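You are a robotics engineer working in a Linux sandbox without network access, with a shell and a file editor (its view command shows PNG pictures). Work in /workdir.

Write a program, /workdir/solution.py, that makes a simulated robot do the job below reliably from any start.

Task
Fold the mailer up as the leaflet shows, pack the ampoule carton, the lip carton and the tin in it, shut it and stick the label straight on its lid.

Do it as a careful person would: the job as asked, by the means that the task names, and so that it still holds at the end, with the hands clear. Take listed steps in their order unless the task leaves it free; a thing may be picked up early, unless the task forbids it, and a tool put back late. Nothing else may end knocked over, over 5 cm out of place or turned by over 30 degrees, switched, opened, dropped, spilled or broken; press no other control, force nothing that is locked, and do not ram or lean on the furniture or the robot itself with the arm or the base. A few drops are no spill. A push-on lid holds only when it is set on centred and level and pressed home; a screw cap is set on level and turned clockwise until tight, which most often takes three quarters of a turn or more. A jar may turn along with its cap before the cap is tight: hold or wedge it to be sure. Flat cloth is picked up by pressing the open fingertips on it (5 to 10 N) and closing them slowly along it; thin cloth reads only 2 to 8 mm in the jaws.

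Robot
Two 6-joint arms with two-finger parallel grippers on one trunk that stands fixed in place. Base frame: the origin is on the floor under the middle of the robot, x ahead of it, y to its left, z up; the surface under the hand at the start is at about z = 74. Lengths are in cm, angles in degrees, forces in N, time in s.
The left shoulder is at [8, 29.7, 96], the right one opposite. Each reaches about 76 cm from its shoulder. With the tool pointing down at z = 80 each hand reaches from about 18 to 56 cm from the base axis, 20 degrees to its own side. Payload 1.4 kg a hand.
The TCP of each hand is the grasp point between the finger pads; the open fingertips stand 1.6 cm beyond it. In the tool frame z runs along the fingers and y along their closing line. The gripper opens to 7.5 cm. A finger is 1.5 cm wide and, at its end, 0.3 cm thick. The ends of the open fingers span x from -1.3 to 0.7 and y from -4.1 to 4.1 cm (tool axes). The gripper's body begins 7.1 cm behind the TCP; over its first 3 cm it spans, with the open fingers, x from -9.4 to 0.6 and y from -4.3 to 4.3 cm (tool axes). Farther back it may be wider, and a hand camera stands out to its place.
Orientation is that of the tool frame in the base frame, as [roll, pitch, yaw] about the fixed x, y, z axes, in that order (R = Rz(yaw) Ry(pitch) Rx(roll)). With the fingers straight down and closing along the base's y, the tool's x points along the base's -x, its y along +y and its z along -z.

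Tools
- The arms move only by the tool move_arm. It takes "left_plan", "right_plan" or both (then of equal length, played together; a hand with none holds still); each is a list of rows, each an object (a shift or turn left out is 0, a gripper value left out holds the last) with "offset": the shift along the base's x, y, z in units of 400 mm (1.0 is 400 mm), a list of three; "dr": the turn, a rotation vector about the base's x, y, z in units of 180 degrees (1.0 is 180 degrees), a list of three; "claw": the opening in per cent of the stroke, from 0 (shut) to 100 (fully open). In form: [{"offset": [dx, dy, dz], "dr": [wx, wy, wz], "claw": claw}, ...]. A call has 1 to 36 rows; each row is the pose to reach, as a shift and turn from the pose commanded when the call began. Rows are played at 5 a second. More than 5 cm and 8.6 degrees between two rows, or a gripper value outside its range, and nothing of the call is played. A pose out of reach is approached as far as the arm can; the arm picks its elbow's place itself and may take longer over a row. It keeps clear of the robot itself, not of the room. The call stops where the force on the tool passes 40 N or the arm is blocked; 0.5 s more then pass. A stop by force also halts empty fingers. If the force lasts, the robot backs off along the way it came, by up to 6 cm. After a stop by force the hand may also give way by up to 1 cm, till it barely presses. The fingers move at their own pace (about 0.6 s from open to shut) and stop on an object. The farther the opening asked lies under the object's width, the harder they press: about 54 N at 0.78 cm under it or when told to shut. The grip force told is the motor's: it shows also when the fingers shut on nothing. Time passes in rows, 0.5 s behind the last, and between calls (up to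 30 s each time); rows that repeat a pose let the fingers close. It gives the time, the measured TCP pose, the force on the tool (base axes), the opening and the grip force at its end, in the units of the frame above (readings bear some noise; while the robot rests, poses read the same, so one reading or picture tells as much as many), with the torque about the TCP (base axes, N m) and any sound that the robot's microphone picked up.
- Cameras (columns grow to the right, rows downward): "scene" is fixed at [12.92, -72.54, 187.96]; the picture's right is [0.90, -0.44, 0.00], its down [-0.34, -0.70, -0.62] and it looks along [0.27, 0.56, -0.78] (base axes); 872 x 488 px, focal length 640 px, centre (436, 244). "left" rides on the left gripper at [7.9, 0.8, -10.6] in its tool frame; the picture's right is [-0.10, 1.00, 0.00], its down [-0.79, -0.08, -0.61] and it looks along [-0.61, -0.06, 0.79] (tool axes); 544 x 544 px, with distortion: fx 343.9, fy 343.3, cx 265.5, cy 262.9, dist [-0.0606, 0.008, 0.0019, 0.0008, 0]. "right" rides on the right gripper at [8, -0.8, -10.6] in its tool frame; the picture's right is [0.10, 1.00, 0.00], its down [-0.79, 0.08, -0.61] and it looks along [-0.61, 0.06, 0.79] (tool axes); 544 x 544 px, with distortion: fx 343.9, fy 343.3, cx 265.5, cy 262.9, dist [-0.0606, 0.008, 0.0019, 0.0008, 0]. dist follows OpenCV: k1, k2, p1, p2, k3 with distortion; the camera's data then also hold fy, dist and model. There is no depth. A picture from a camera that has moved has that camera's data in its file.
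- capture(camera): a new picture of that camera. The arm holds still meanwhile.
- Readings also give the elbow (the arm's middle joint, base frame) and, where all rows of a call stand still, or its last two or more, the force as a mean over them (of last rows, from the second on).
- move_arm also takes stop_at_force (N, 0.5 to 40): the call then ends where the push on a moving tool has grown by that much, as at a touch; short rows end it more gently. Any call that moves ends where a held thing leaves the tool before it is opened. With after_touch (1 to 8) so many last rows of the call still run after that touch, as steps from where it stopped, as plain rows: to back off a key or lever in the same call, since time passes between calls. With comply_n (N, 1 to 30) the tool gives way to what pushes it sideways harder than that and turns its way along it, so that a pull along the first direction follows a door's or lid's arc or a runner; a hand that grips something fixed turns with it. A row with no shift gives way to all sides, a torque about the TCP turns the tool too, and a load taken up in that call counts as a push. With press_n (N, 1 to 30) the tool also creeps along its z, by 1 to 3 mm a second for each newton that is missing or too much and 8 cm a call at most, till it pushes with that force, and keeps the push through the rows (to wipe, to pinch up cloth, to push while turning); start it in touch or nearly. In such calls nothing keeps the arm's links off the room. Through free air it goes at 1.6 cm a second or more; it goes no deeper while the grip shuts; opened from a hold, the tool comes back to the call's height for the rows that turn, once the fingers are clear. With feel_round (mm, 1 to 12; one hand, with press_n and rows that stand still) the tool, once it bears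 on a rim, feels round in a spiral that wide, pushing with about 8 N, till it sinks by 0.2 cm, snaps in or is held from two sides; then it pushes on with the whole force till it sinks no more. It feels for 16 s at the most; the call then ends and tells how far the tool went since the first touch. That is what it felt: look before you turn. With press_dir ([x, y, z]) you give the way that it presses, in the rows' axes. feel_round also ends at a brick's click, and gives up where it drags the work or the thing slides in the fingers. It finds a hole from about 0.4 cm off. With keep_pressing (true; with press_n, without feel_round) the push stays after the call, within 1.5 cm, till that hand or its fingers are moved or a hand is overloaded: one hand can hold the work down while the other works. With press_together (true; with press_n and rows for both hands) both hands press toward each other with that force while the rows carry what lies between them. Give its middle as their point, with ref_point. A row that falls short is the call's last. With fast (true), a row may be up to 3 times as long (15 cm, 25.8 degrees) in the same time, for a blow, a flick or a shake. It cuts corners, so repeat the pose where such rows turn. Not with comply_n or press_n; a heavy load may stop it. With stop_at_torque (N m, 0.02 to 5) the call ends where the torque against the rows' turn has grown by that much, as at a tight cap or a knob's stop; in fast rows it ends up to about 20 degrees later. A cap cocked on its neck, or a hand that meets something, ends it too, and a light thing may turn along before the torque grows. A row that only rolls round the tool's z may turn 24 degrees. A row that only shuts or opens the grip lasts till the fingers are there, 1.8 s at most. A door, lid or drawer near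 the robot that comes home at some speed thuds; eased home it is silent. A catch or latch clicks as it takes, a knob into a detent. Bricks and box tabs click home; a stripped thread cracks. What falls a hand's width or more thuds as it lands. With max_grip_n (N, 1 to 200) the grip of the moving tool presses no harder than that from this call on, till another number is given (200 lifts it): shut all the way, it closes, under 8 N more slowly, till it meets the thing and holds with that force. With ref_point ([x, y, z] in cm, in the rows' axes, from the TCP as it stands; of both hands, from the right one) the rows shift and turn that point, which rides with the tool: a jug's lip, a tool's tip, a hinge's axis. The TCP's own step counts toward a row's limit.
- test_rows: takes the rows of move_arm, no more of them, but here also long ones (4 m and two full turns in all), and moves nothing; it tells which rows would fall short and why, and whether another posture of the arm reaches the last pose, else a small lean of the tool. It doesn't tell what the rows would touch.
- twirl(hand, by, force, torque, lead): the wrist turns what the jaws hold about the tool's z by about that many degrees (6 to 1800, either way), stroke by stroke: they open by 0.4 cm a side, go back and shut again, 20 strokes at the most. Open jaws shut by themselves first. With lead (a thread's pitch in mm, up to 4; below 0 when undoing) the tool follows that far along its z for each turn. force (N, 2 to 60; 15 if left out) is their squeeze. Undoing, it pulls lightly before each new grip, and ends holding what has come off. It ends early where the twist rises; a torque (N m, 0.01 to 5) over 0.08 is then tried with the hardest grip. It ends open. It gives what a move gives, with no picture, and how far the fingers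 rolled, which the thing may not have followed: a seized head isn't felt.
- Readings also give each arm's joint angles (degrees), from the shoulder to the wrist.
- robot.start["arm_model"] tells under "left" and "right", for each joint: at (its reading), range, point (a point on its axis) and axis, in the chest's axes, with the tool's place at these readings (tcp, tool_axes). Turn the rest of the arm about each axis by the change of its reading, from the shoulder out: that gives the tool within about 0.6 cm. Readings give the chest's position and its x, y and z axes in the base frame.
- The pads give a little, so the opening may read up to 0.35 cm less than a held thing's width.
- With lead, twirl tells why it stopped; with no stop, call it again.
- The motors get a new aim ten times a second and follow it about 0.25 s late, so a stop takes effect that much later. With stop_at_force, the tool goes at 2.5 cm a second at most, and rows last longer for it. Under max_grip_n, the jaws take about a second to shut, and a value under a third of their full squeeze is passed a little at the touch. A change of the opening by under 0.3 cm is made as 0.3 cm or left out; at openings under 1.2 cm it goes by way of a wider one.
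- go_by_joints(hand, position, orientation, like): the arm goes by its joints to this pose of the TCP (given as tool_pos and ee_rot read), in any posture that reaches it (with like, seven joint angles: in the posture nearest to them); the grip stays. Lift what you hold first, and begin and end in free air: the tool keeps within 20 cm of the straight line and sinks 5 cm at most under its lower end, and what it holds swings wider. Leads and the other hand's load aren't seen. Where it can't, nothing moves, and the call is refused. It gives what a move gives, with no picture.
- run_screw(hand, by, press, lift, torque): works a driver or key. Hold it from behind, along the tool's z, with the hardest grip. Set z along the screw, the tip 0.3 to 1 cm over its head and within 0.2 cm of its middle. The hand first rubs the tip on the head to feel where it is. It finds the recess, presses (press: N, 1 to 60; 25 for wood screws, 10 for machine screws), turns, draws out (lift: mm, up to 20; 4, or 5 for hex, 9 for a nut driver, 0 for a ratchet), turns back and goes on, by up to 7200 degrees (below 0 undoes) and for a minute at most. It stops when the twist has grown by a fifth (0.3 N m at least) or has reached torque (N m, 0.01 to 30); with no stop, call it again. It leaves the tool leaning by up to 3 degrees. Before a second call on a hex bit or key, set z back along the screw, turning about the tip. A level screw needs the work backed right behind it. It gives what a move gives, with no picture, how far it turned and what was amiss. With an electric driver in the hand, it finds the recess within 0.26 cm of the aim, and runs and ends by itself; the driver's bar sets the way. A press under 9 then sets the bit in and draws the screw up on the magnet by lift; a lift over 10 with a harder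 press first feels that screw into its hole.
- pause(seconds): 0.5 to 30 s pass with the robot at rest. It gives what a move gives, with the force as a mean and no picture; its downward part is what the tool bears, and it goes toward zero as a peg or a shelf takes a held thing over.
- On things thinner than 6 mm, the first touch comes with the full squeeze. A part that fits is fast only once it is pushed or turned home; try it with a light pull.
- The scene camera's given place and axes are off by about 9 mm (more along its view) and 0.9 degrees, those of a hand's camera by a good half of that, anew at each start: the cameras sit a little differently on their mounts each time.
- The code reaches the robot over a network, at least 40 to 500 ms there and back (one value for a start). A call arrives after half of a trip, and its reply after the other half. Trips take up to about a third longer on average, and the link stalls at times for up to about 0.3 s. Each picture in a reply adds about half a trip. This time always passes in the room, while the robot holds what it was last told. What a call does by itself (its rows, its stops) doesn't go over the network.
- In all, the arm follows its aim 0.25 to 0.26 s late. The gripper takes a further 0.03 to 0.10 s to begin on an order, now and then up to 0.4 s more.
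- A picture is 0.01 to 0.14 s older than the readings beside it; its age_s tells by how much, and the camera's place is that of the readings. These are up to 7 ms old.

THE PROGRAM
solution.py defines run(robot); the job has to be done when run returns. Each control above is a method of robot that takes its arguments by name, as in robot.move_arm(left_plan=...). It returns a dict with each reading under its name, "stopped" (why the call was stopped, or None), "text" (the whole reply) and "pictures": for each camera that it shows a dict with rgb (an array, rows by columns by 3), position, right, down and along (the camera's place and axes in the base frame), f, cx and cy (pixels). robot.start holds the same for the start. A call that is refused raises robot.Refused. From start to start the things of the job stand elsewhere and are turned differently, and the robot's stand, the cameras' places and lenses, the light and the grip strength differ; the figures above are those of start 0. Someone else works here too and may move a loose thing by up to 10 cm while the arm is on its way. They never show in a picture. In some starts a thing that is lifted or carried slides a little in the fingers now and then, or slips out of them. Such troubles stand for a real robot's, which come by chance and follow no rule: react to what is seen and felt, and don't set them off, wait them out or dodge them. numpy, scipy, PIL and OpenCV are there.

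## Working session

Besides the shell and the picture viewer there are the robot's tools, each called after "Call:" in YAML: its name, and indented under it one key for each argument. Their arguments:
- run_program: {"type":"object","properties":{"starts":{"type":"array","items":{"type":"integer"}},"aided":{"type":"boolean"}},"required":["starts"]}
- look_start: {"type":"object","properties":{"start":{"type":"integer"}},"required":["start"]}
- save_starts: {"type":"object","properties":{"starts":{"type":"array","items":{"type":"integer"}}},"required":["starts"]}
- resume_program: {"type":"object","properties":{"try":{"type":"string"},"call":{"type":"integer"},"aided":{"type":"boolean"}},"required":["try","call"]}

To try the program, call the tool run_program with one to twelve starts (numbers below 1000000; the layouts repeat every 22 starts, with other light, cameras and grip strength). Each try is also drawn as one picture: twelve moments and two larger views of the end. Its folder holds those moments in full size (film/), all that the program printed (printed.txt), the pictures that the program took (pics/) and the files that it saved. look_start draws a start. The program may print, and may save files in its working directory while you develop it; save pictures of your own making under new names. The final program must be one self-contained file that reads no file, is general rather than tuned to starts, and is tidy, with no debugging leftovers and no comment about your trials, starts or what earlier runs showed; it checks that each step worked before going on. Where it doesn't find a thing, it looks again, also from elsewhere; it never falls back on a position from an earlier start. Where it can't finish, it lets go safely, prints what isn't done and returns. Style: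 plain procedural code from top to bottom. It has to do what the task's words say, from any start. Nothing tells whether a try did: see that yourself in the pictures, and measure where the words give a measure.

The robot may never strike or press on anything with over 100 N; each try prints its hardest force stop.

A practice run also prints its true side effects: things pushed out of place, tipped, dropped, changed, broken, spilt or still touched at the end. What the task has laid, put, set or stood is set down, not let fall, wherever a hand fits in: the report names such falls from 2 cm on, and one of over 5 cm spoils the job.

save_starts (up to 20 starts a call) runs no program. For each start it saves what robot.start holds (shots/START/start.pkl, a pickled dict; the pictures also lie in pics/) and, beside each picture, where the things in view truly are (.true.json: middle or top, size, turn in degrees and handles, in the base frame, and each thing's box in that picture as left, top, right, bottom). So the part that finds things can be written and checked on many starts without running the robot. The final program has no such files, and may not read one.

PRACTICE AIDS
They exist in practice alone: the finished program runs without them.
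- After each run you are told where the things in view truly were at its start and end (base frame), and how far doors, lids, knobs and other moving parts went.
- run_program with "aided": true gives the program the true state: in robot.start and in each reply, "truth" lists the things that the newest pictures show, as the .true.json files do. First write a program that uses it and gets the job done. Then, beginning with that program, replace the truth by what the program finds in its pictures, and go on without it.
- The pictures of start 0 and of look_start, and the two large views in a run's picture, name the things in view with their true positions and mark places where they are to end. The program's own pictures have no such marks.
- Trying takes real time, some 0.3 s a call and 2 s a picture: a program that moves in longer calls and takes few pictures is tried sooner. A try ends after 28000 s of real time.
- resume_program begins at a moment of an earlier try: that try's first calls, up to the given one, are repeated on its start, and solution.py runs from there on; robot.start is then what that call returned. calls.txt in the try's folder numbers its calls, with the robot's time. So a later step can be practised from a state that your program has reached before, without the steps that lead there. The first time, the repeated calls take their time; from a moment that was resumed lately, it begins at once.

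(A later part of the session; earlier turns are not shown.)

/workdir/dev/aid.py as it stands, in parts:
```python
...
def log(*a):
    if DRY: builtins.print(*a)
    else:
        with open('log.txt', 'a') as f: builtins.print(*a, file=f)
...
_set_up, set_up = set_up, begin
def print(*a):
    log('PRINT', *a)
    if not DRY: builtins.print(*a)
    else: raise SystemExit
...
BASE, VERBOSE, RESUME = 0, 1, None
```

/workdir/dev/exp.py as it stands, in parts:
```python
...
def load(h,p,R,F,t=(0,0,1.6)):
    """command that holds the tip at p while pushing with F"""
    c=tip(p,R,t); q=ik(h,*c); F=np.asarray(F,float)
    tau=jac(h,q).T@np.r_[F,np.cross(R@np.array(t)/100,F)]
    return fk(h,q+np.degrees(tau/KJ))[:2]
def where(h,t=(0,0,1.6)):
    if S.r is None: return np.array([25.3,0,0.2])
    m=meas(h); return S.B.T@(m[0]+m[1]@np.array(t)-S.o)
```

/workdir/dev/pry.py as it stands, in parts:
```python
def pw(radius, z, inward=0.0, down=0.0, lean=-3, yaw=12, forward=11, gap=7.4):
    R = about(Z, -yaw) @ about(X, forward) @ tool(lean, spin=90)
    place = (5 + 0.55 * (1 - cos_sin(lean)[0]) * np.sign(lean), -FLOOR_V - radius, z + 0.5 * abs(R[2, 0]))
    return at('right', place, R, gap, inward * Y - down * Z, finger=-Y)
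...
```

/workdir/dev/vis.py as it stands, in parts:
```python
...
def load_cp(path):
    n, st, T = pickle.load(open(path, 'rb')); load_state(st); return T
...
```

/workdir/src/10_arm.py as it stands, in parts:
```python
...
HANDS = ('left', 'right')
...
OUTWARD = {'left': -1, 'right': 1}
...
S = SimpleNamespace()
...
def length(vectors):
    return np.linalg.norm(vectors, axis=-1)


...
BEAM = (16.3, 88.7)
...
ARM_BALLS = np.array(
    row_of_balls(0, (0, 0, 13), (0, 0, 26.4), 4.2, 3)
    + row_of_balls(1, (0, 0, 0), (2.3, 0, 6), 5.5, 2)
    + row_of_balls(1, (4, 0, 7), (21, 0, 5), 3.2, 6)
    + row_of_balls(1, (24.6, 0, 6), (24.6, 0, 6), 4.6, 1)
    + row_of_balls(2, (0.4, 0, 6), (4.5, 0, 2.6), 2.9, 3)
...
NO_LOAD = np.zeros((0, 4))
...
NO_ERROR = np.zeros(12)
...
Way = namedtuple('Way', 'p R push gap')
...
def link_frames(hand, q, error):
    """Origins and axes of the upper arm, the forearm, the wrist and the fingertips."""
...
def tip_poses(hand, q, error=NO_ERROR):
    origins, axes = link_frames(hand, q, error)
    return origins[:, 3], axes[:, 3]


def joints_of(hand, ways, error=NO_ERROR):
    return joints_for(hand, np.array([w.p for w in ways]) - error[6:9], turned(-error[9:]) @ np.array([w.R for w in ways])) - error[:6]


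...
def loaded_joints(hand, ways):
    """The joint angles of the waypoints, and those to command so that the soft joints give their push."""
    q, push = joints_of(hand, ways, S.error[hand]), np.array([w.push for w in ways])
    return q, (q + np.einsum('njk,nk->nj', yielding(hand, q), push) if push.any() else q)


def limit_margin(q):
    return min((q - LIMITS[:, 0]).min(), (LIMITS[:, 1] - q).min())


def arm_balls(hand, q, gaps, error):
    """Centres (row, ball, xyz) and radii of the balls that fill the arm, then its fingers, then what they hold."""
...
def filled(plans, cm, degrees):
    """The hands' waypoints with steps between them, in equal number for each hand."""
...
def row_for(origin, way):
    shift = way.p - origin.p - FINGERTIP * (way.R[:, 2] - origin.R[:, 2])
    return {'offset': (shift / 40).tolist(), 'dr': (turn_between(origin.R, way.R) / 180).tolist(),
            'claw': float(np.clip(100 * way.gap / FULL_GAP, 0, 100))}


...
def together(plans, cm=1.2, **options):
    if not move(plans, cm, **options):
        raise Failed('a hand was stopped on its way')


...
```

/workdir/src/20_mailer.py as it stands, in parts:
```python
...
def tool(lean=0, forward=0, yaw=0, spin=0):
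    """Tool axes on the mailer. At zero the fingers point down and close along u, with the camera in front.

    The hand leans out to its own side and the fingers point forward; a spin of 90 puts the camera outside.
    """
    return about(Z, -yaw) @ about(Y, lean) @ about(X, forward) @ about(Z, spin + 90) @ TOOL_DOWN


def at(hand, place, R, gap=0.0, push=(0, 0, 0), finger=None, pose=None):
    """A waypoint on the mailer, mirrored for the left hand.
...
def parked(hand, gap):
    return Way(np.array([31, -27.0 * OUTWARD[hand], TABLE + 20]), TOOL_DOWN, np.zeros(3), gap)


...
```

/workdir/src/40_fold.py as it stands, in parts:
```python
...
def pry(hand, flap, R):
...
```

```bash
cd /workdir && cat > v/t.py <<'E'
exec(open('/workdir/dev/vis.py').read())
exec(open('/workdir/dev/pry.py').read().split('def fw')[0])
load_cp('runs/067_start2/cp_held.pkl')
print(S.mailer, S.error['right'], S.aim['right'].p)
ways=[S.aim['right'],pw(8.1,1.0,0,0,-3,14,8)]
d=filled({'right':ways},1.2,7)['right']
q,c=loaded_joints('right',d)
for k in range(5):
    cen,rad=arm_balls('right',c[k:k+1],[d[k].gap],NO_ERROR); cen=cen[0]
    room=np.hypot(np.maximum(cen[5:,0]-BEAM[0],0),np.maximum(cen[5:,2]-BEAM[1],0))-rad[5:]
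    b=room.argmin()+5
    print(k,c[k],tip_poses('right',c[k:k+1])[0],'room',room.min().round(1),b,cen[b],rad[b],d[k].gap)
print(ARM_BALLS)
E
python3 v/t.py
```

```text
[ 34.15  -6.95 -91.96] [ 0.04 -0.4   0.29  0.75  0.83 -2.35  0.13  0.17  0.02  0.09 -0.35  0.03] [ 23.18 -11.95  83.76]
0 [ 57.67  10.58 124.79  43.46 100.33 -15.76] [[ 22.92 -11.58  83.53]] room 0.6 47 [17.69 -9.62 89.22] 0.9 7.4
1 [ 57.15  12.18 125.93  40.84  99.92 -15.99] [[ 23.   -11.66  82.35]] room 0.6 47 [17.83 -9.68 88.09] 0.9 7.4
2 [ 56.63  13.89 126.95  38.22  99.51 -16.22] [[ 23.08 -11.74  81.18]] room 0.8 47 [17.97 -9.74 86.95] 0.9 7.4
3 [ 56.11  15.73 127.85  35.62  99.1  -16.45] [[ 23.17 -11.82  80.  ]] room 0.9 47 [18.11 -9.81 85.82] 0.9 7.4
4 [ 55.59  17.68 128.62  33.02  98.69 -16.68] [[ 23.25 -11.9   78.82]] room 1.0 47 [18.24 -9.87 84.68] 0.9 7.4
[[  0.     0.     0.    13.     4.2 ]
 [  0.     0.     0.    19.7    4.2 ]
 [  0.     0.     0.    26.4    4.2 ]
 [  1.     0.     0.     0.     5.5 ]
 [  1.     2.3    0.     6.     5.5 ]
 [  1.     4.     0.     7.     3.2 ]
 [  1.     7.4    0.     6.6    3.2 ]
 [  1.    10.8    0.     6.2    3.2 ]
 [  1.    14.2    0.     5.8    3.2 ]
 [  1.    17.6    0.     5.4    3.2 ]
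 [  1.    21.     0.     5.     3.2 ]
 [  1.    24.6    0.     6.     4.6 ]
 [  2.     0.4    0.     6.     2.9 ]
 [  2.     2.45   0.     4.3    2.9 ]
 [  2.     4.5    0.     2.6    2.9 ]
 [  2.     5.     0.     0.     2.8 ]
 [  2.     7.2    0.    -1.2    2.8 ]
 [  2.     7.5    0.     1.     2.6 ]
 [  2.     7.5    0.     2.4    2.6 ]
 [  3.    -4.4    0.   -19.6    3.  ]
 [  3.    -4.4    0.   -16.6    3.  ]
 [  3.    -4.4    0.   -13.6    3.  ]
 [  3.    -8.    -2.9  -10.2    1.6 ]
 [  3.    -5.6   -2.9  -10.2    1.6 ]
 [  3.    -3.2   -2.9  -10.2    1.6 ]
 [  3.    -0.8   -2.9  -10.2    1.6 ]
 [  3.    -8.     2.9  -10.2    1.6 ]
 [  3.    -5.6    2.9  -10.2    1.6 ]
 [  3.    -3.2    2.9  -10.2    1.6 ]
 [  3.    -0.8    2.9  -10.2    1.6 ]
 [  3.    -8.     0.   -10.2    1.6 ]
 [  3.    -0.8    0.   -10.2    1.6 ]
 [  3.     1.     0.   -13.1    1.2 ]
 [  3.     3.5    0.   -13.1    1.2 ]
 [  3.     6.     0.   -13.1    1.2 ]
 [  3.     8.5    0.   -13.     2.2 ]]
```

```bash
cd /workdir && cat > dev/probe2.py <<'E'
def run(robot):
    global VERBOSE
    set_up(robot); VERBOSE = 0
    rng = np.random.default_rng(int(abs(robot.start['right_tool_pos'][1]) * 100)); out = []
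    P = (0, 0, -90)
    def pose(hand, x, y, z, post, gap): return at(hand, (y, x, z), tool(*post), gap, pose=P)
    def post(): return (rng.uniform(-5, 60), rng.uniform(-8, 30), rng.uniform(-20, 20), rng.choice([0, 90, 90]) + rng.uniform(-5, 5))
    for gap in (7.4, 0, 4):
        together({h: [parked(h, gap)] for h in HANDS}, cm=4)
        n = 0
        while n < 170:
            if n % 2:
                p, y, z = post(), rng.uniform(0, 25), rng.choice([0.3, 0.3, 3, 6, 10])
                first = pose('right', 36, y, z, p, gap)
                cand = [pose('right', x, y, z, p, gap) for x in np.arange(36, 14, -0.3)]
                q = joints_of('right', cand); c, r = arm_balls('right', q, [gap] * len(q), NO_ERROR)
                room = (np.hypot(np.maximum(c[:, 5:, 0] - BEAM[0], 0), np.maximum(c[:, 5:, 2] - BEAM[1], 0)) - r[5:]).min(1)
                k = np.argmax(room < 0)
                if k < 18 or limit_margin(q[:k + 8]) < 2: continue
                plans = {'right': [first] + cand[k - 18:k + 12]}
            else:
                ps = {h: (post(), rng.uniform(28, 46), rng.choice([0.3, 0.3, 3, 7, 12])) for h in HANDS}; mid = rng.uniform(-6, 6)
                cand = {h: [pose(h, ps[h][1], y + mid * OUTWARD[h], ps[h][2], ps[h][0], gap) for y in np.arange(16, -8, -0.15)] for h in HANDS}
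                q = {h: joints_of(h, cand[h]) for h in HANDS}; (a, r), (b, _) = (arm_balls(h, q[h], [gap] * len(q[h]), NO_ERROR) for h in HANDS)
                room = (length(a[:, :, None] - b[:, None]) - r[:, None] - r).min((1, 2)); k = np.argmax(room < 0)
                if k < 20 or min(limit_margin(q[h][:k + 8]) for h in HANDS) < 2 or min(c[:k + 8, 5:, 0].min() for c in (a, b)) < 10: continue
                if min((np.hypot(np.maximum(c[:k + 12, 5:, 0] - BEAM[0], 0), np.maximum(c[:k + 12, 5:, 2] - BEAM[1], 0)) - r[5:]).min() for c in (a, b)) < 3: continue
                plans = {h: [cand[h][0]] + cand[h][k - 20:k + 14] for h in HANDS}
            n += 1
            try: r = robot.test_rows(**{h + '_plan': [row_for(S.sent[h], w) for w in ws] for h, ws in plans.items()})
            except robot.Refused as e: log('refused', e); continue
            out.append(({h: [tuple(w) for w in ws] for h, ws in plans.items()}, r['text']))
            if len(out) < 5: log(r['text'])
        pickle.dump(out, open('probes.pkl', 'wb'))
E
dev/mk dev/probe2.py
```

```text
(no output)
```

Call:
run_program:
  starts: [9,2]

```text
start 9: the program ran to its end; ended at 83 s after 513 calls; force stops 0; side effects: none; picture: runs/068_start9/film.png
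truly, at the start (base frame, cm): mailer middle [32.8, 0.9, 74.1], turned -99.0 degrees; ampoule carton middle [49.1, 32.3, 75.2], turned -93.0 degrees; mailer inside top [33.2, 0.8, 74.3], turned -99.0 degrees; lip carton middle [31.2, 33.9, 75.2], turned -93.0 degrees; tin middle [38.4, 33.3, 75.2], turned -95.0 degrees; label middle [42.1, -36.4, 81.5], turned -92.0 degrees; mailer front wall middle [23.9, 2.2, 74.1], turned to 0.0 degrees (shut 90.0, open 0.0); mailer right front ear middle [22.1, -10.1, 74.1], turned to -0.0 degrees (shut 90.0, open 0.0); mailer right outer wall middle [30.7, -12.7, 74.1], turned to -0.0 degrees (shut 90.0, open 0.0); mailer left inner wall middle [36.0, 21.8, 74.1], turned to 0.0 degrees (shut 90.0, open 0.0); mailer left wall top middle [35.5, 18.1, 74.1], turned to 0.0 degrees (shut 90.0, open 0.0); mailer left outer wall middle [34.9, 14.4, 74.1], turned to -0.0 degrees (shut 90.0, open 0.0); mailer left front ear middle [25.9, 14.6, 74.1], turned to -0.0 degrees (shut 90.0, open 0.0); mailer back wall middle [41.7, -0.5, 74.1], turned to -0.0 degrees (shut 90.0, open 0.0); mailer right wall top middle [30.1, -16.4, 74.1], turned to 0.0 degrees (shut 90.0, open 0.0); mailer right back ear middle [39.7, -12.9, 74.1], turned to 0.0 degrees (shut 90.0, open 0.0)
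truly, at the end (base frame, cm): mailer middle [32.8, 0.9, 74.1], turned -99.0 degrees; ampoule carton middle [49.1, 32.3, 75.2], turned -93.0 degrees; mailer inside top [33.2, 0.8, 74.3], turned -99.0 degrees; lip carton middle [31.2, 33.9, 75.2], turned -93.0 degrees; tin middle [38.4, 33.3, 75.2], turned -95.0 degrees; label middle [42.1, -36.4, 81.5], turned -92.0 degrees; mailer right inner wall middle [29.5, -20.1, 74.1], turned to 0.0 degrees (shut 90.0, open 0.0); mailer left inner wall middle [36.0, 21.8, 74.1], turned to 0.0 degrees (shut 90.0, open 0.0); mailer left wall top middle [35.5, 18.1, 74.1], turned to 0.0 degrees (shut 90.0, open 0.0); mailer right wall top middle [30.1, -16.4, 74.1], turned to 0.0 degrees (shut 90.0, open 0.0); goods tray middle [41.6, 33.0, 74.6], turned -95.0 degrees; mailer left outer wall middle [34.9, 14.4, 74.1], turned to -0.0 degrees (shut 90.0, open 0.0); mailer left front ear middle [25.9, 14.6, 74.1], turned to -0.0 degrees (shut 90.0, open 0.0); mailer right outer wall middle [30.7, -12.7, 74.1], turned to -0.0 degrees (shut 90.0, open 0.0); label feeder middle [46.4, -36.6, 77.7], turned -92.0 degrees; mailer right back ear middle [39.7, -12.9, 74.1], turned to 0.0 degrees (shut 90.0, open 0.0)
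truly, parts that move: mailer front wall turns from 90 (shut) to 0 (open) degrees: 0 at the start, 0 to 0 on the way, 0 at the end; mailer right front ear turns from 90 (shut) to 0 (open) degrees: -0 at the start, -0 to -0 on the way, -0 at the end; mailer right outer wall turns from 90 (shut) to 0 (open) degrees: -0 at the start, -0 to -0 on the way, -0 at the end; mailer left inner wall turns from 90 (shut) to 0 (open) degrees: 0 at the start, 0 to 0 on the way, 0 at the end; mailer left wall top turns from 90 (shut) to 0 (open) degrees: 0 at the start, 0 to 0 on the way, 0 at the end; mailer left outer wall turns from 90 (shut) to 0 (open) degrees: -0 at the start, -0 to -0 on the way, -0 at the end; mailer left front ear turns from 90 (shut) to 0 (open) degrees: -0 at the start, -0 to -0 on the way, -0 at the end; mailer back wall turns from 90 (shut) to 0 (open) degrees: -0 at the start, -0 to -0 on the way, -0 at the end

start 2: the program ran to its end; ended at 43 s after 513 calls; force stops 0; side effects: none; picture: runs/068_start2/film.png
truly, at the start (base frame, cm): mailer middle [33.9, -6.2, 74.1], turned -92.0 degrees; ampoule carton middle [49.5, 28.5, 75.2], turned -88.0 degrees; mailer inside top [34.3, -6.2, 74.3], turned -92.0 degrees; lip carton middle [31.5, 28.5, 75.2], turned -88.0 degrees; tin middle [38.8, 28.5, 75.2], turned -90.0 degrees; label middle [41.7, -43.3, 81.5], turned -69.0 degrees; mailer front wall middle [24.9, -5.9, 74.1], turned to 0.0 degrees (shut 90.0, open 0.0); mailer right front ear middle [24.6, -18.4, 74.1], turned to -0.0 degrees (shut 90.0, open 0.0); mailer left inner wall middle [34.7, 15.0, 74.1], turned to 0.0 degrees (shut 90.0, open 0.0); mailer left wall top middle [34.5, 11.3, 74.1], turned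 to 0.0 degrees (shut 90.0, open 0.0); mailer right outer wall middle [33.4, -19.9, 74.1], turned to -0.0 degrees (shut 90.0, open 0.0); mailer left front ear middle [25.5, 6.6, 74.1], turned to -0.0 degrees (shut 90.0, open 0.0); mailer left outer wall middle [34.4, 7.6, 74.1], turned to -0.0 degrees (shut 90.0, open 0.0); mailer back wall middle [43.0, -6.5, 74.1], turned to -0.0 degrees (shut 90.0, open 0.0); mailer right wall top middle [33.3, -23.6, 74.1], turned to 0.0 degrees (shut 90.0, open 0.0); mailer right back ear middle [42.4, -19.0, 74.1], turned to 0.0 degrees (shut 90.0, open 0.0)
truly, at the end (base frame, cm): mailer middle [33.9, -6.2, 74.1], turned -92.0 degrees; ampoule carton middle [49.5, 28.5, 75.2], turned -88.0 degrees; mailer inside top [34.3, -6.2, 74.3], turned -92.0 degrees; lip carton middle [31.5, 28.5, 75.2], turned -88.0 degrees; tin middle [38.8, 28.5, 75.2], turned -90.0 degrees; label middle [41.7, -43.3, 81.5], turned -69.0 degrees; mailer right inner wall middle [33.2, -27.3, 74.1], turned to 0.0 degrees (shut 90.0, open 0.0); mailer right wall top middle [33.3, -23.6, 74.1], turned to 0.0 degrees (shut 90.0, open 0.0); mailer right outer wall middle [33.4, -19.9, 74.1], turned to -0.0 degrees (shut 90.0, open 0.0); goods tray middle [42.0, 28.5, 74.6], turned -90.0 degrees; mailer right front ear middle [24.6, -18.4, 74.1], turned to -0.0 degrees (shut 90.0, open 0.0); mailer left inner wall middle [34.7, 15.0, 74.1], turned to 0.0 degrees (shut 90.0, open 0.0); mailer right back ear middle [42.4, -19.0, 74.1], turned to 0.0 degrees (shut 90.0, open 0.0); mailer left wall top middle [34.5, 11.3, 74.1], turned to 0.0 degrees (shut 90.0, open 0.0); label feeder middle [45.7, -41.8, 77.7], turned -69.0 degrees; mailer left outer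 wall middle [34.4, 7.6, 74.1], turned to -0.0 degrees (shut 90.0, open 0.0)
truly, parts that move: mailer front wall turns from 90 (shut) to 0 (open) degrees: 0 at the start, 0 to 0 on the way, 0 at the end; mailer right front ear turns from 90 (shut) to 0 (open) degrees: -0 at the start, -0 to -0 on the way, -0 at the end; mailer left inner wall turns from 90 (shut) to 0 (open) degrees: 0 at the start, 0 to 0 on the way, 0 at the end; mailer left wall top turns from 90 (shut) to 0 (open) degrees: 0 at the start, 0 to 0 on the way, 0 at the end; mailer right outer wall turns from 90 (shut) to 0 (open) degrees: -0 at the start, -0 to -0 on the way, -0 at the end; mailer left front ear turns from 90 (shut) to 0 (open) degrees: -0 at the start, -0 to -0 on the way, -0 at the end; mailer left outer wall turns from 90 (shut) to 0 (open) degrees: -0 at the start, -0 to -0 on the way, -0 at the end; mailer back wall turns from 90 (shut) to 0 (open) degrees: -0 at the start, -0 to -0 on the way, -0 at the end
```

```bash
cd /workdir && head -12 runs/068_start9/log.txt | cut -c1-400; cat > v/t.py <<'E'
exec(open('/workdir/dev/vis.py').read())
import collections
S.load=dict.fromkeys(HANDS,NO_LOAD)
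P=sum((pickle.load(open(f'runs/068_start{s}/probes.pkl','rb')) for s in (9,2)),[])
print(collections.Counter(re.sub(r'[\d.]+','N',t)[:110] for _,t in P).most_common(8))
E
python3 v/t.py
```

```text
every row is in reach
right hand would fall short: row 24, 25, 26, 27, 28, 29, 30, 31 (row 24: the arm would meet the robot's body; short by 0.6 cm and 0.0 degrees; no clear posture reaches the last pose from here)
every row is in reach
right hand would fall short: row 19, 20, 21, 22, 23, 24, 25, 26, 27, 28, 29, 30, 31 (row 19: the arm would meet the robot's body; short by 0.6 cm and 0.0 degrees; no clear posture reaches the last pose from here)
[('every row is in reach', 552), ("right hand would fall short: row N, N, N, N, N, N, N, N, N, N (row N: the arm would meet the robot's body; sho", 75), ("right hand would fall short: row N, N, N, N, N, N, N, N, N (row N: the arm would meet the robot's body; short ", 73), ("right hand would fall short: row N, N, N, N, N, N, N, N, N, N, N (row N: the arm would meet the robot's body; ", 52), ("right hand would fall short: row N, N, N, N, N, N, N, N (row N: the arm would meet the robot's body; short by ", 45), ("right hand would fall short: row N, N, N, N, N, N, N (row N: the arm would meet the robot's body; short by N c", 34), ('right hand would fall short: row N, N, N, N, N, N, N, N, N, N, N, N, N, N, N (row N: the arm would meet the ro', 27), ("right hand would fall short: row N, N, N, N, N, N, N, N, N, N, N, N (row N: the arm would meet the robot's bod", 26)]
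```

```bash
cd /workdir && cat > v/t.py <<'E'
exec(open('/workdir/dev/vis.py').read())
import collections
S.load=dict.fromkeys(HANDS,NO_LOAD)
P=sum((pickle.load(open(f'runs/068_start{s}/probes.pkl','rb')) for s in (9,2)),[])
res=collections.defaultdict(list); free=collections.Counter()
for plans,t in P:
    plans={h:[Way(*w) for w in ws] for h,ws in plans.items()}; gap=plans['right'][0].gap
    m=re.search(r'short: row (\d+)',t)
    kind='beam' if len(plans)==1 else 'arm'
    if not m: free[kind,gap]+=1; continue
    k=int(m[1])-1
    B={h:arm_balls(h,joints_of(h,[ws[k]]),[gap],NO_ERROR) for h,ws in plans.items()}
    if kind=='beam':
        c,r=B['right']; c=c[0]; room=np.hypot(np.maximum(c[:,0]-BEAM[0],0),np.maximum(c[:,2]-BEAM[1],0))-r; room[:5]=99
        res[kind,gap].append((room.min().round(1),room.argmin(),k,c[room.argmin()].round(1), 'body' in t))
    else:
        (a,r),(b,_)=B['left'],B['right']; D=length(a[0][:,None]-b[0][None])-r[:,None]-r
        res[kind,gap].append((D.min().round(1),np.unravel_index(D.argmin(),D.shape),k,'other' in t))
print(free)
for key,v in res.items():
    print(key,len(v),np.percentile([x[0] for x in v],[0,10,50,90,100]))
    for x in sorted(v,key=lambda x:-x[0])[:7]: print('    ',*x)
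E
python3 v/t.py | sed 's/np.int64//g'
```

```text
Counter({('arm', 7.4): 170, ('arm', 4): 169, ('arm', 0): 168, ('beam', 0): 23, ('beam', 4): 14, ('beam', 7.4): 8})
('beam', 7.4) 162 [-2.2  -1.09 -0.2   1.    1.6 ]
     1.6 49 13 [18.8 -8.3 82.4] True
     1.6 49 13 [18.8 -3.7 82. ] True
     1.6 49 13 [ 18.8 -12.   81.9] True
     1.4 26 14 [ 19.3 -11.6  86. ] True
     1.3 49 14 [ 18.5 -21.4  83.7] True
     1.3 49 14 [18.5 -4.8 81. ] True
     1.2 49 15 [ 18.4 -19.9  84.5] True
('beam', 0) 147 [-2.2 -1.8 -1.  -0.4  4.4]
     4.4 35 3 [ 13.7 -30.1  95.3] True
     4.3 45 4 [ 21.3 -23.4  88. ] True
     3.5 45 7 [ 20.5 -21.8  88. ] True
     1.9 35 1 [ 11.1 -24.7  92.8] True
     0.7 35 10 [ 11.4 -32.7  91.6] True
     -0.1 47 19 [ 17.1 -15.9  86.5] True
     -0.1 29 20 [ 16.3 -15.5  90.2] True
('arm', 0) 2 [-1.3  -0.99  0.25  1.49  1.8 ]
     1.8 ((8), (18)) 1 True
     -1.3 ((22), (16)) 29 True
('beam', 4) 156 [-2.2 -1.9 -0.7  0.   2.7]
     2.7 35 1 [ 13.2 -26.9  93.6] True
     1.1 35 5 [ 12.  -24.9  92. ] True
     0.9 26 16 [18.8 -3.3 87.3] True
     0.6 26 17 [ 18.5 -19.5  87.4] True
     0.6 26 17 [ 18.5 -16.2  87.5] True
     0.4 26 17 [18.3 -8.8 86.8] True
     0.3 26 18 [18.2 -6.  87.3] True
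('arm', 4) 1 [0.9 0.9 0.9 0.9 0.9]
     0.9 ((18), (11)) 1 True
```

```bash
cd /workdir && cat > v/t.py <<'E'
exec(open('/workdir/dev/vis.py').read())
S.load=dict.fromkeys(HANDS,NO_LOAD)
P=sum((pickle.load(open(f'runs/068_start{s}/probes.pkl','rb')) for s in (9,2)),[])
W=[]
for plans,t in P:
    m=re.search(r'short: row (\d+)',t)
    if len(plans)==1 and m and int(m[1])>2:
        w=Way(*plans['right'][int(m[1])-1]); W.append(w._replace(p=w.p+0.15*X))
q=joints_of('right',W); gaps=np.array([w.gap for w in W]); O,A=link_frames('right',q,NO_ERROR)
c,r=arm_balls('right',q,gaps,NO_ERROR)
def beam(c,r): return np.hypot(np.maximum(c[...,0]-BEAM[0],0),np.maximum(c[...,2]-BEAM[1],0))-r
def post(c,r,R=5.5,x=6,top=100): return np.hypot(np.maximum(length(c[...,:2]-(x,-30))-R,0),np.maximum(c[...,2]-top,0))-r
base=beam(c[:,5:],r[5:]).min(1)
far=post(c[:,12:],r[12:],0).min(1)
print('outliers', [(round(b,1),round(f,1),g) for b,f,g in zip(base,far,gaps) if f<8 and b>0.2])
print('min post dist', np.sort(far)[:12].round(1))
ok=far>7.5
# support function: direction toward the beam in tool frame, for vertical face contacts
d=-A[:,3,0,:]; sup=O[:,3,0]-BEAM[0]
def extra(x):
    x=x.reshape(-1,4); out=[]
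    for s in (-1,1):
        loc=np.stack(np.broadcast_arrays(x[:,0],s*(x[:,1]+gaps[:,None]/2),x[:,2]),-1)
        out.append(beam(O[:,3:]+np.einsum('nij,nbj->nbi',A[:,3],loc),x[:,3]))
    return np.concatenate(out,1).min(1)
def res(x): return np.r_[np.minimum(base,extra(x))[ok]*np.where(np.minimum(base,extra(x))[ok]>0,3,0.3),0.1*(x-x0)]
for x0 in (np.array([-7,0.5,-8,1.5]),np.array([-7,0.5,-8,1.5,-4,0.5,-5,1.2])):
    f=least_squares(res,x0,loss='soft_l1'); print(f.x.round(1)); rr=np.minimum(base,extra(f.x))
    for g in (0,4,7.4): print(g,np.percentile(rr[ok&(gaps==g)],[0,10,50,90,100]), np.percentile(base[ok&(gaps==g)],[0,10,50,90,100]))
E
python3 v/t.py | sed 's/np.float64//g'
```

```text
outliers [((3.6), (6.5), (0.0)), ((0.7), (4.0), (0.0)), ((1.1), (5.8), (4.0)), ((4.4), (5.6), (0.0)), ((4.5), (5.7), (0.0))]
min post dist [4.  4.4 4.4 4.6 4.9 4.9 5.6 5.7 5.8 5.8 5.8 6.3]
[-4.9  4.6 -6.4  0. ]
0 [-2.2  -1.69 -0.87 -0.32 -0.01] [-2.2  -1.69 -0.87 -0.32  0.01]
4 [-2.2  -1.77 -0.7  -0.01  0.05] [-2.2  -1.77 -0.7   0.08  1.02]
7.4 [-2.2  -0.91 -0.02 -0.01  0.  ] [-2.2  -0.91 -0.02  1.12  1.77]
[-4.9  4.6 -6.4  0.  -4.2  0.6 -5.   0.7]
0 [-2.2  -1.69 -0.87 -0.32 -0.01] [-2.2  -1.69 -0.87 -0.32  0.01]
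4 [-2.2  -1.77 -0.7  -0.01  0.05] [-2.2  -1.77 -0.7   0.08  1.02]
7.4 [-2.2  -0.91 -0.02 -0.01  0.  ] [-2.2  -0.91 -0.02  1.12  1.77]
```

```bash
cd /workdir && python3 - <<'E'
s=open('v/t.py').read()
s=s.replace("np.maximum(c[...,2]-BEAM[1],0))-r\n","np.maximum(c[...,2]-BEAM[1],0))-r+np.minimum(np.maximum(c[...,0]-BEAM[0],c[...,2]-BEAM[1]),0)\n",1)
s=s.replace("for x0 in (","for x0 in (np.array([-4,1,-6,1.]),np.array([-6,1.5,-7,1.]),")
open('v/t.py','w').write(s)
E
python3 v/t.py | sed 's/np.float64//g'
```

```text
outliers [((3.6), (6.5), (0.0)), ((0.7), (4.0), (0.0)), ((1.1), (5.8), (4.0)), ((4.4), (5.6), (0.0)), ((4.5), (5.7), (0.0))]
min post dist [4.  4.4 4.4 4.6 4.9 4.9 5.6 5.7 5.8 5.8 5.8 6.3]
[-4.2  3.1 -8.   0.7]
0 [-3.19 -1.8  -0.96 -0.37 -0.08] [-3.19 -1.78 -0.94 -0.32  0.01]
4 [-2.67 -1.84 -0.93 -0.35  0.07] [-2.67 -1.77 -0.73  0.08  1.02]
7.4 [-2.43 -1.44 -0.72 -0.13  0.27] [-2.43 -1.15 -0.02  1.12  1.77]
[-4.2  3.1 -8.   0.7]
0 [-3.19 -1.8  -0.96 -0.37 -0.08] [-3.19 -1.78 -0.94 -0.32  0.01]
4 [-2.67 -1.84 -0.93 -0.35  0.07] [-2.67 -1.77 -0.73  0.08  1.02]
7.4 [-2.43 -1.44 -0.72 -0.14  0.27] [-2.43 -1.15 -0.02  1.12  1.77]
[-4.2  3.1 -8.   0.7]
0 [-3.19 -1.8  -0.96 -0.37 -0.08] [-3.19 -1.78 -0.94 -0.32  0.01]
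4 [-2.67 -1.84 -0.93 -0.35  0.07] [-2.67 -1.77 -0.73  0.08  1.02]
7.4 [-2.43 -1.44 -0.72 -0.14  0.27] [-2.43 -1.15 -0.02  1.12  1.77]
[-4.2  3.1 -8.   0.7 -4.   0.1 -5.2  0.5]
0 [-3.19 -1.8  -0.96 -0.37 -0.08] [-3.19 -1.78 -0.94 -0.32  0.01]
4 [-2.67 -1.84 -0.93 -0.35  0.07] [-2.67 -1.77 -0.73  0.08  1.02]
7.4 [-2.43 -1.44 -0.72 -0.14  0.27] [-2.43 -1.15 -0.02  1.12  1.77]
```

```bash
cd /workdir && cp -r src old/src_ctx9a
grep -v "^ *fit" runs/067_start14/log.txt | cut -c1-230 | tail -8; grep -v "^ *fit" runs/067_start4/log.txt | cut -c1-200 | grep -v cap | head -32
```

```text
#12 cap r 34.9,-8.5,-114 t0 
edge 17.0 goal [ 37. -12. -90.]
#15 drag l tip 11.9 -2.2 2.0 err -0.1 -0.2 -0.0 F -1 1 2 g0.0 | 34.9,-8.5,-114 t0 
#15 drag r tip 4.6 0.8 1.7 err 0.1 -0.2 -0.3 F 0 1 2 g0.0 | 34.9,-8.5,-114 t0 
   TEXT stopped in row 9 (left hand): the force on the tool passed its limit at 40  [] [-0.9, 0.3, 2.0] [1.7, -0.8, 0.1]
#16 drag l tip 11.4 -1.9 0.9 err 3.1 -0.1 0.4 F -0 -1 2 g0.0 | 35.1,-8.7,-113 t0 
#16 drag r tip 5.0 0.7 0.4 err -0.7 -6.8 -0.1 F 0 2 0 g0.0 | 35.1,-8.7,-113 t0 
FAILED the hands were stopped while they moved the blank
edge 22.0 goal [ 38.3   0.  -90. ]
#15 drag l tip 8.2 0.9 1.8 err 0.2 -0.1 -0.2 F 2 -2 3 g0.0 | 38.0,5.7,-65 t0 
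#15 drag r tip 7.9 -2.1 1.9 err -0.1 -0.1 -0.1 F 1 3 1 g0.0 | 38.0,5.7,-65 t0 
#16 drag l tip 1.5 3.2 0.9 err 0.2 0.2 0.4 F 4 -2 -0 g0.0 | 39.0,1.1,-76 t0 
#16 drag r tip 11.9 -6.1 0.8 err -0.0 0.4 0.3 F 1 -1 -3 g0.0 | 39.0,1.1,-76 t0 
#17 drag l tip 1.3 3.1 9.5 err 0.0 0.1 0.0 F 1 -0 -4 g0.0 | 39.0,1.1,-76 t0 
#17 drag r tip 11.8 -6.5 9.7 err -0.1 -0.1 0.2 F 2 -1 -3 g0.0 | 39.0,1.1,-76 t0 
#24 drag l tip 8.1 0.8 1.8 err 0.1 -0.2 -0.2 F -1 1 4 g0.0 | 39.0,1.1,-76 t0 
#24 drag r tip 7.9 -2.1 1.9 err -0.1 -0.1 -0.1 F -0 0 4 g0.0 | 39.0,1.1,-76 t0 
#25 drag l tip 6.7 2.3 0.8 err 0.1 -0.4 0.3 F 2 -2 -2 g0.0 | 39.0,0.6,-80 t0 
#25 drag r tip 8.2 -3.5 0.7 err -0.1 0.4 0.2 F -1 1 -4 g0.0 | 39.0,0.6,-80 t0 
#26 drag l tip 6.5 2.6 9.6 err -0.1 -0.1 0.1 F 1 -1 -4 g0.0 | 39.0,0.6,-80 t0 
#26 drag r tip 8.3 -3.9 9.6 err -0.0 -0.1 0.1 F 1 -2 -3 g0.0 | 39.0,0.6,-80 t0 
#33 drag l tip 8.1 0.9 1.8 err 0.1 -0.1 -0.2 F -0 1 3 g0.0 | 39.0,0.6,-80 t0 
#33 drag r tip 8.0 -2.2 1.9 err -0.0 -0.2 -0.1 F -0 0 3 g0.0 | 39.0,0.6,-80 t0 
#34 drag l tip 7.3 2.0 0.6 err 0.0 -0.4 0.1 F 2 -2 -0 g0.0 | 39.0,0.3,-82 t0 
#34 drag r tip 8.0 -2.8 0.7 err 0.0 0.4 0.2 F -1 3 -4 g0.0 | 39.0,0.3,-82 t0 
#35 drag l tip 7.2 2.2 9.6 err -0.0 -0.2 0.1 F 0 1 -3 g0.0 | 39.0,0.3,-82 t0 
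#35 drag r tip 8.2 -3.1 9.5 err 0.2 0.1 0.0 F -0 -1 -3 g0.0 | 39.0,0.3,-82 t0 
#42 drag l tip 8.0 0.8 1.8 err 0.0 -0.2 -0.2 F 0 -0 2 g0.0 | 39.0,0.3,-82 t0 
#42 drag r tip 8.0 -2.1 1.9 err 0.0 -0.1 -0.1 F 0 1 3 g0.0 | 39.0,0.3,-82 t0 
#43 drag l tip 7.3 2.0 0.7 err -0.2 -0.3 0.2 F -1 2 -1 g0.0 | 39.1,0.3,-82 t0 
#43 drag r tip 7.9 -2.4 0.7 err 0.1 0.5 0.2 F 1 1 -2 g0.0 | 39.1,0.3,-82 t0 
#44 drag l tip 7.4 2.0 9.6 err -0.2 -0.3 0.1 F -1 -1 -4 g0.0 | 39.1,0.3,-82 t0 
#44 drag r tip 8.0 -2.8 9.7 err 0.1 0.1 0.2 F 0 1 -4 g0.0 | 39.1,0.3,-82 t0 
== laid t=84.2
#52 hold_down l tip -1.1 3.7 2.2 err -0.1 -0.1 -0.1 F -0 1 2 g0.0 | 39.1,0.3,-82 t0 
   TEXT  ['left hand out of reach, approached as far as the arm can: row 6 (row 6: the arm would meet the other arm; short by 0.9 cm and 1.0 degrees)'] [2.5, -1.7, 18.7] [-0.1, 0.3, 1.4]
#53 hold_down l tip -0.8 3.7 0.1 err 0.2 -0.1 -0.3 F -2 2 19 g0.0 | 39.1,0.3,-82 t0 
   TEXT  ['left hand out of reach, approached as far as the arm can: row 1 (row 1: the arm would meet the other arm; short by 3.6 cm and 8.0 degrees)'] [0.9, 0.4, 17.8] [0.5, 0.5, 1.5]
#54 run l tip -0.8 3.7 0.1 err 0.2 -0.1 -0.3 F 0 1 18 g0.0 | 39.1,0.3,-82 t0 
FAILED a hand was stopped on its way
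```

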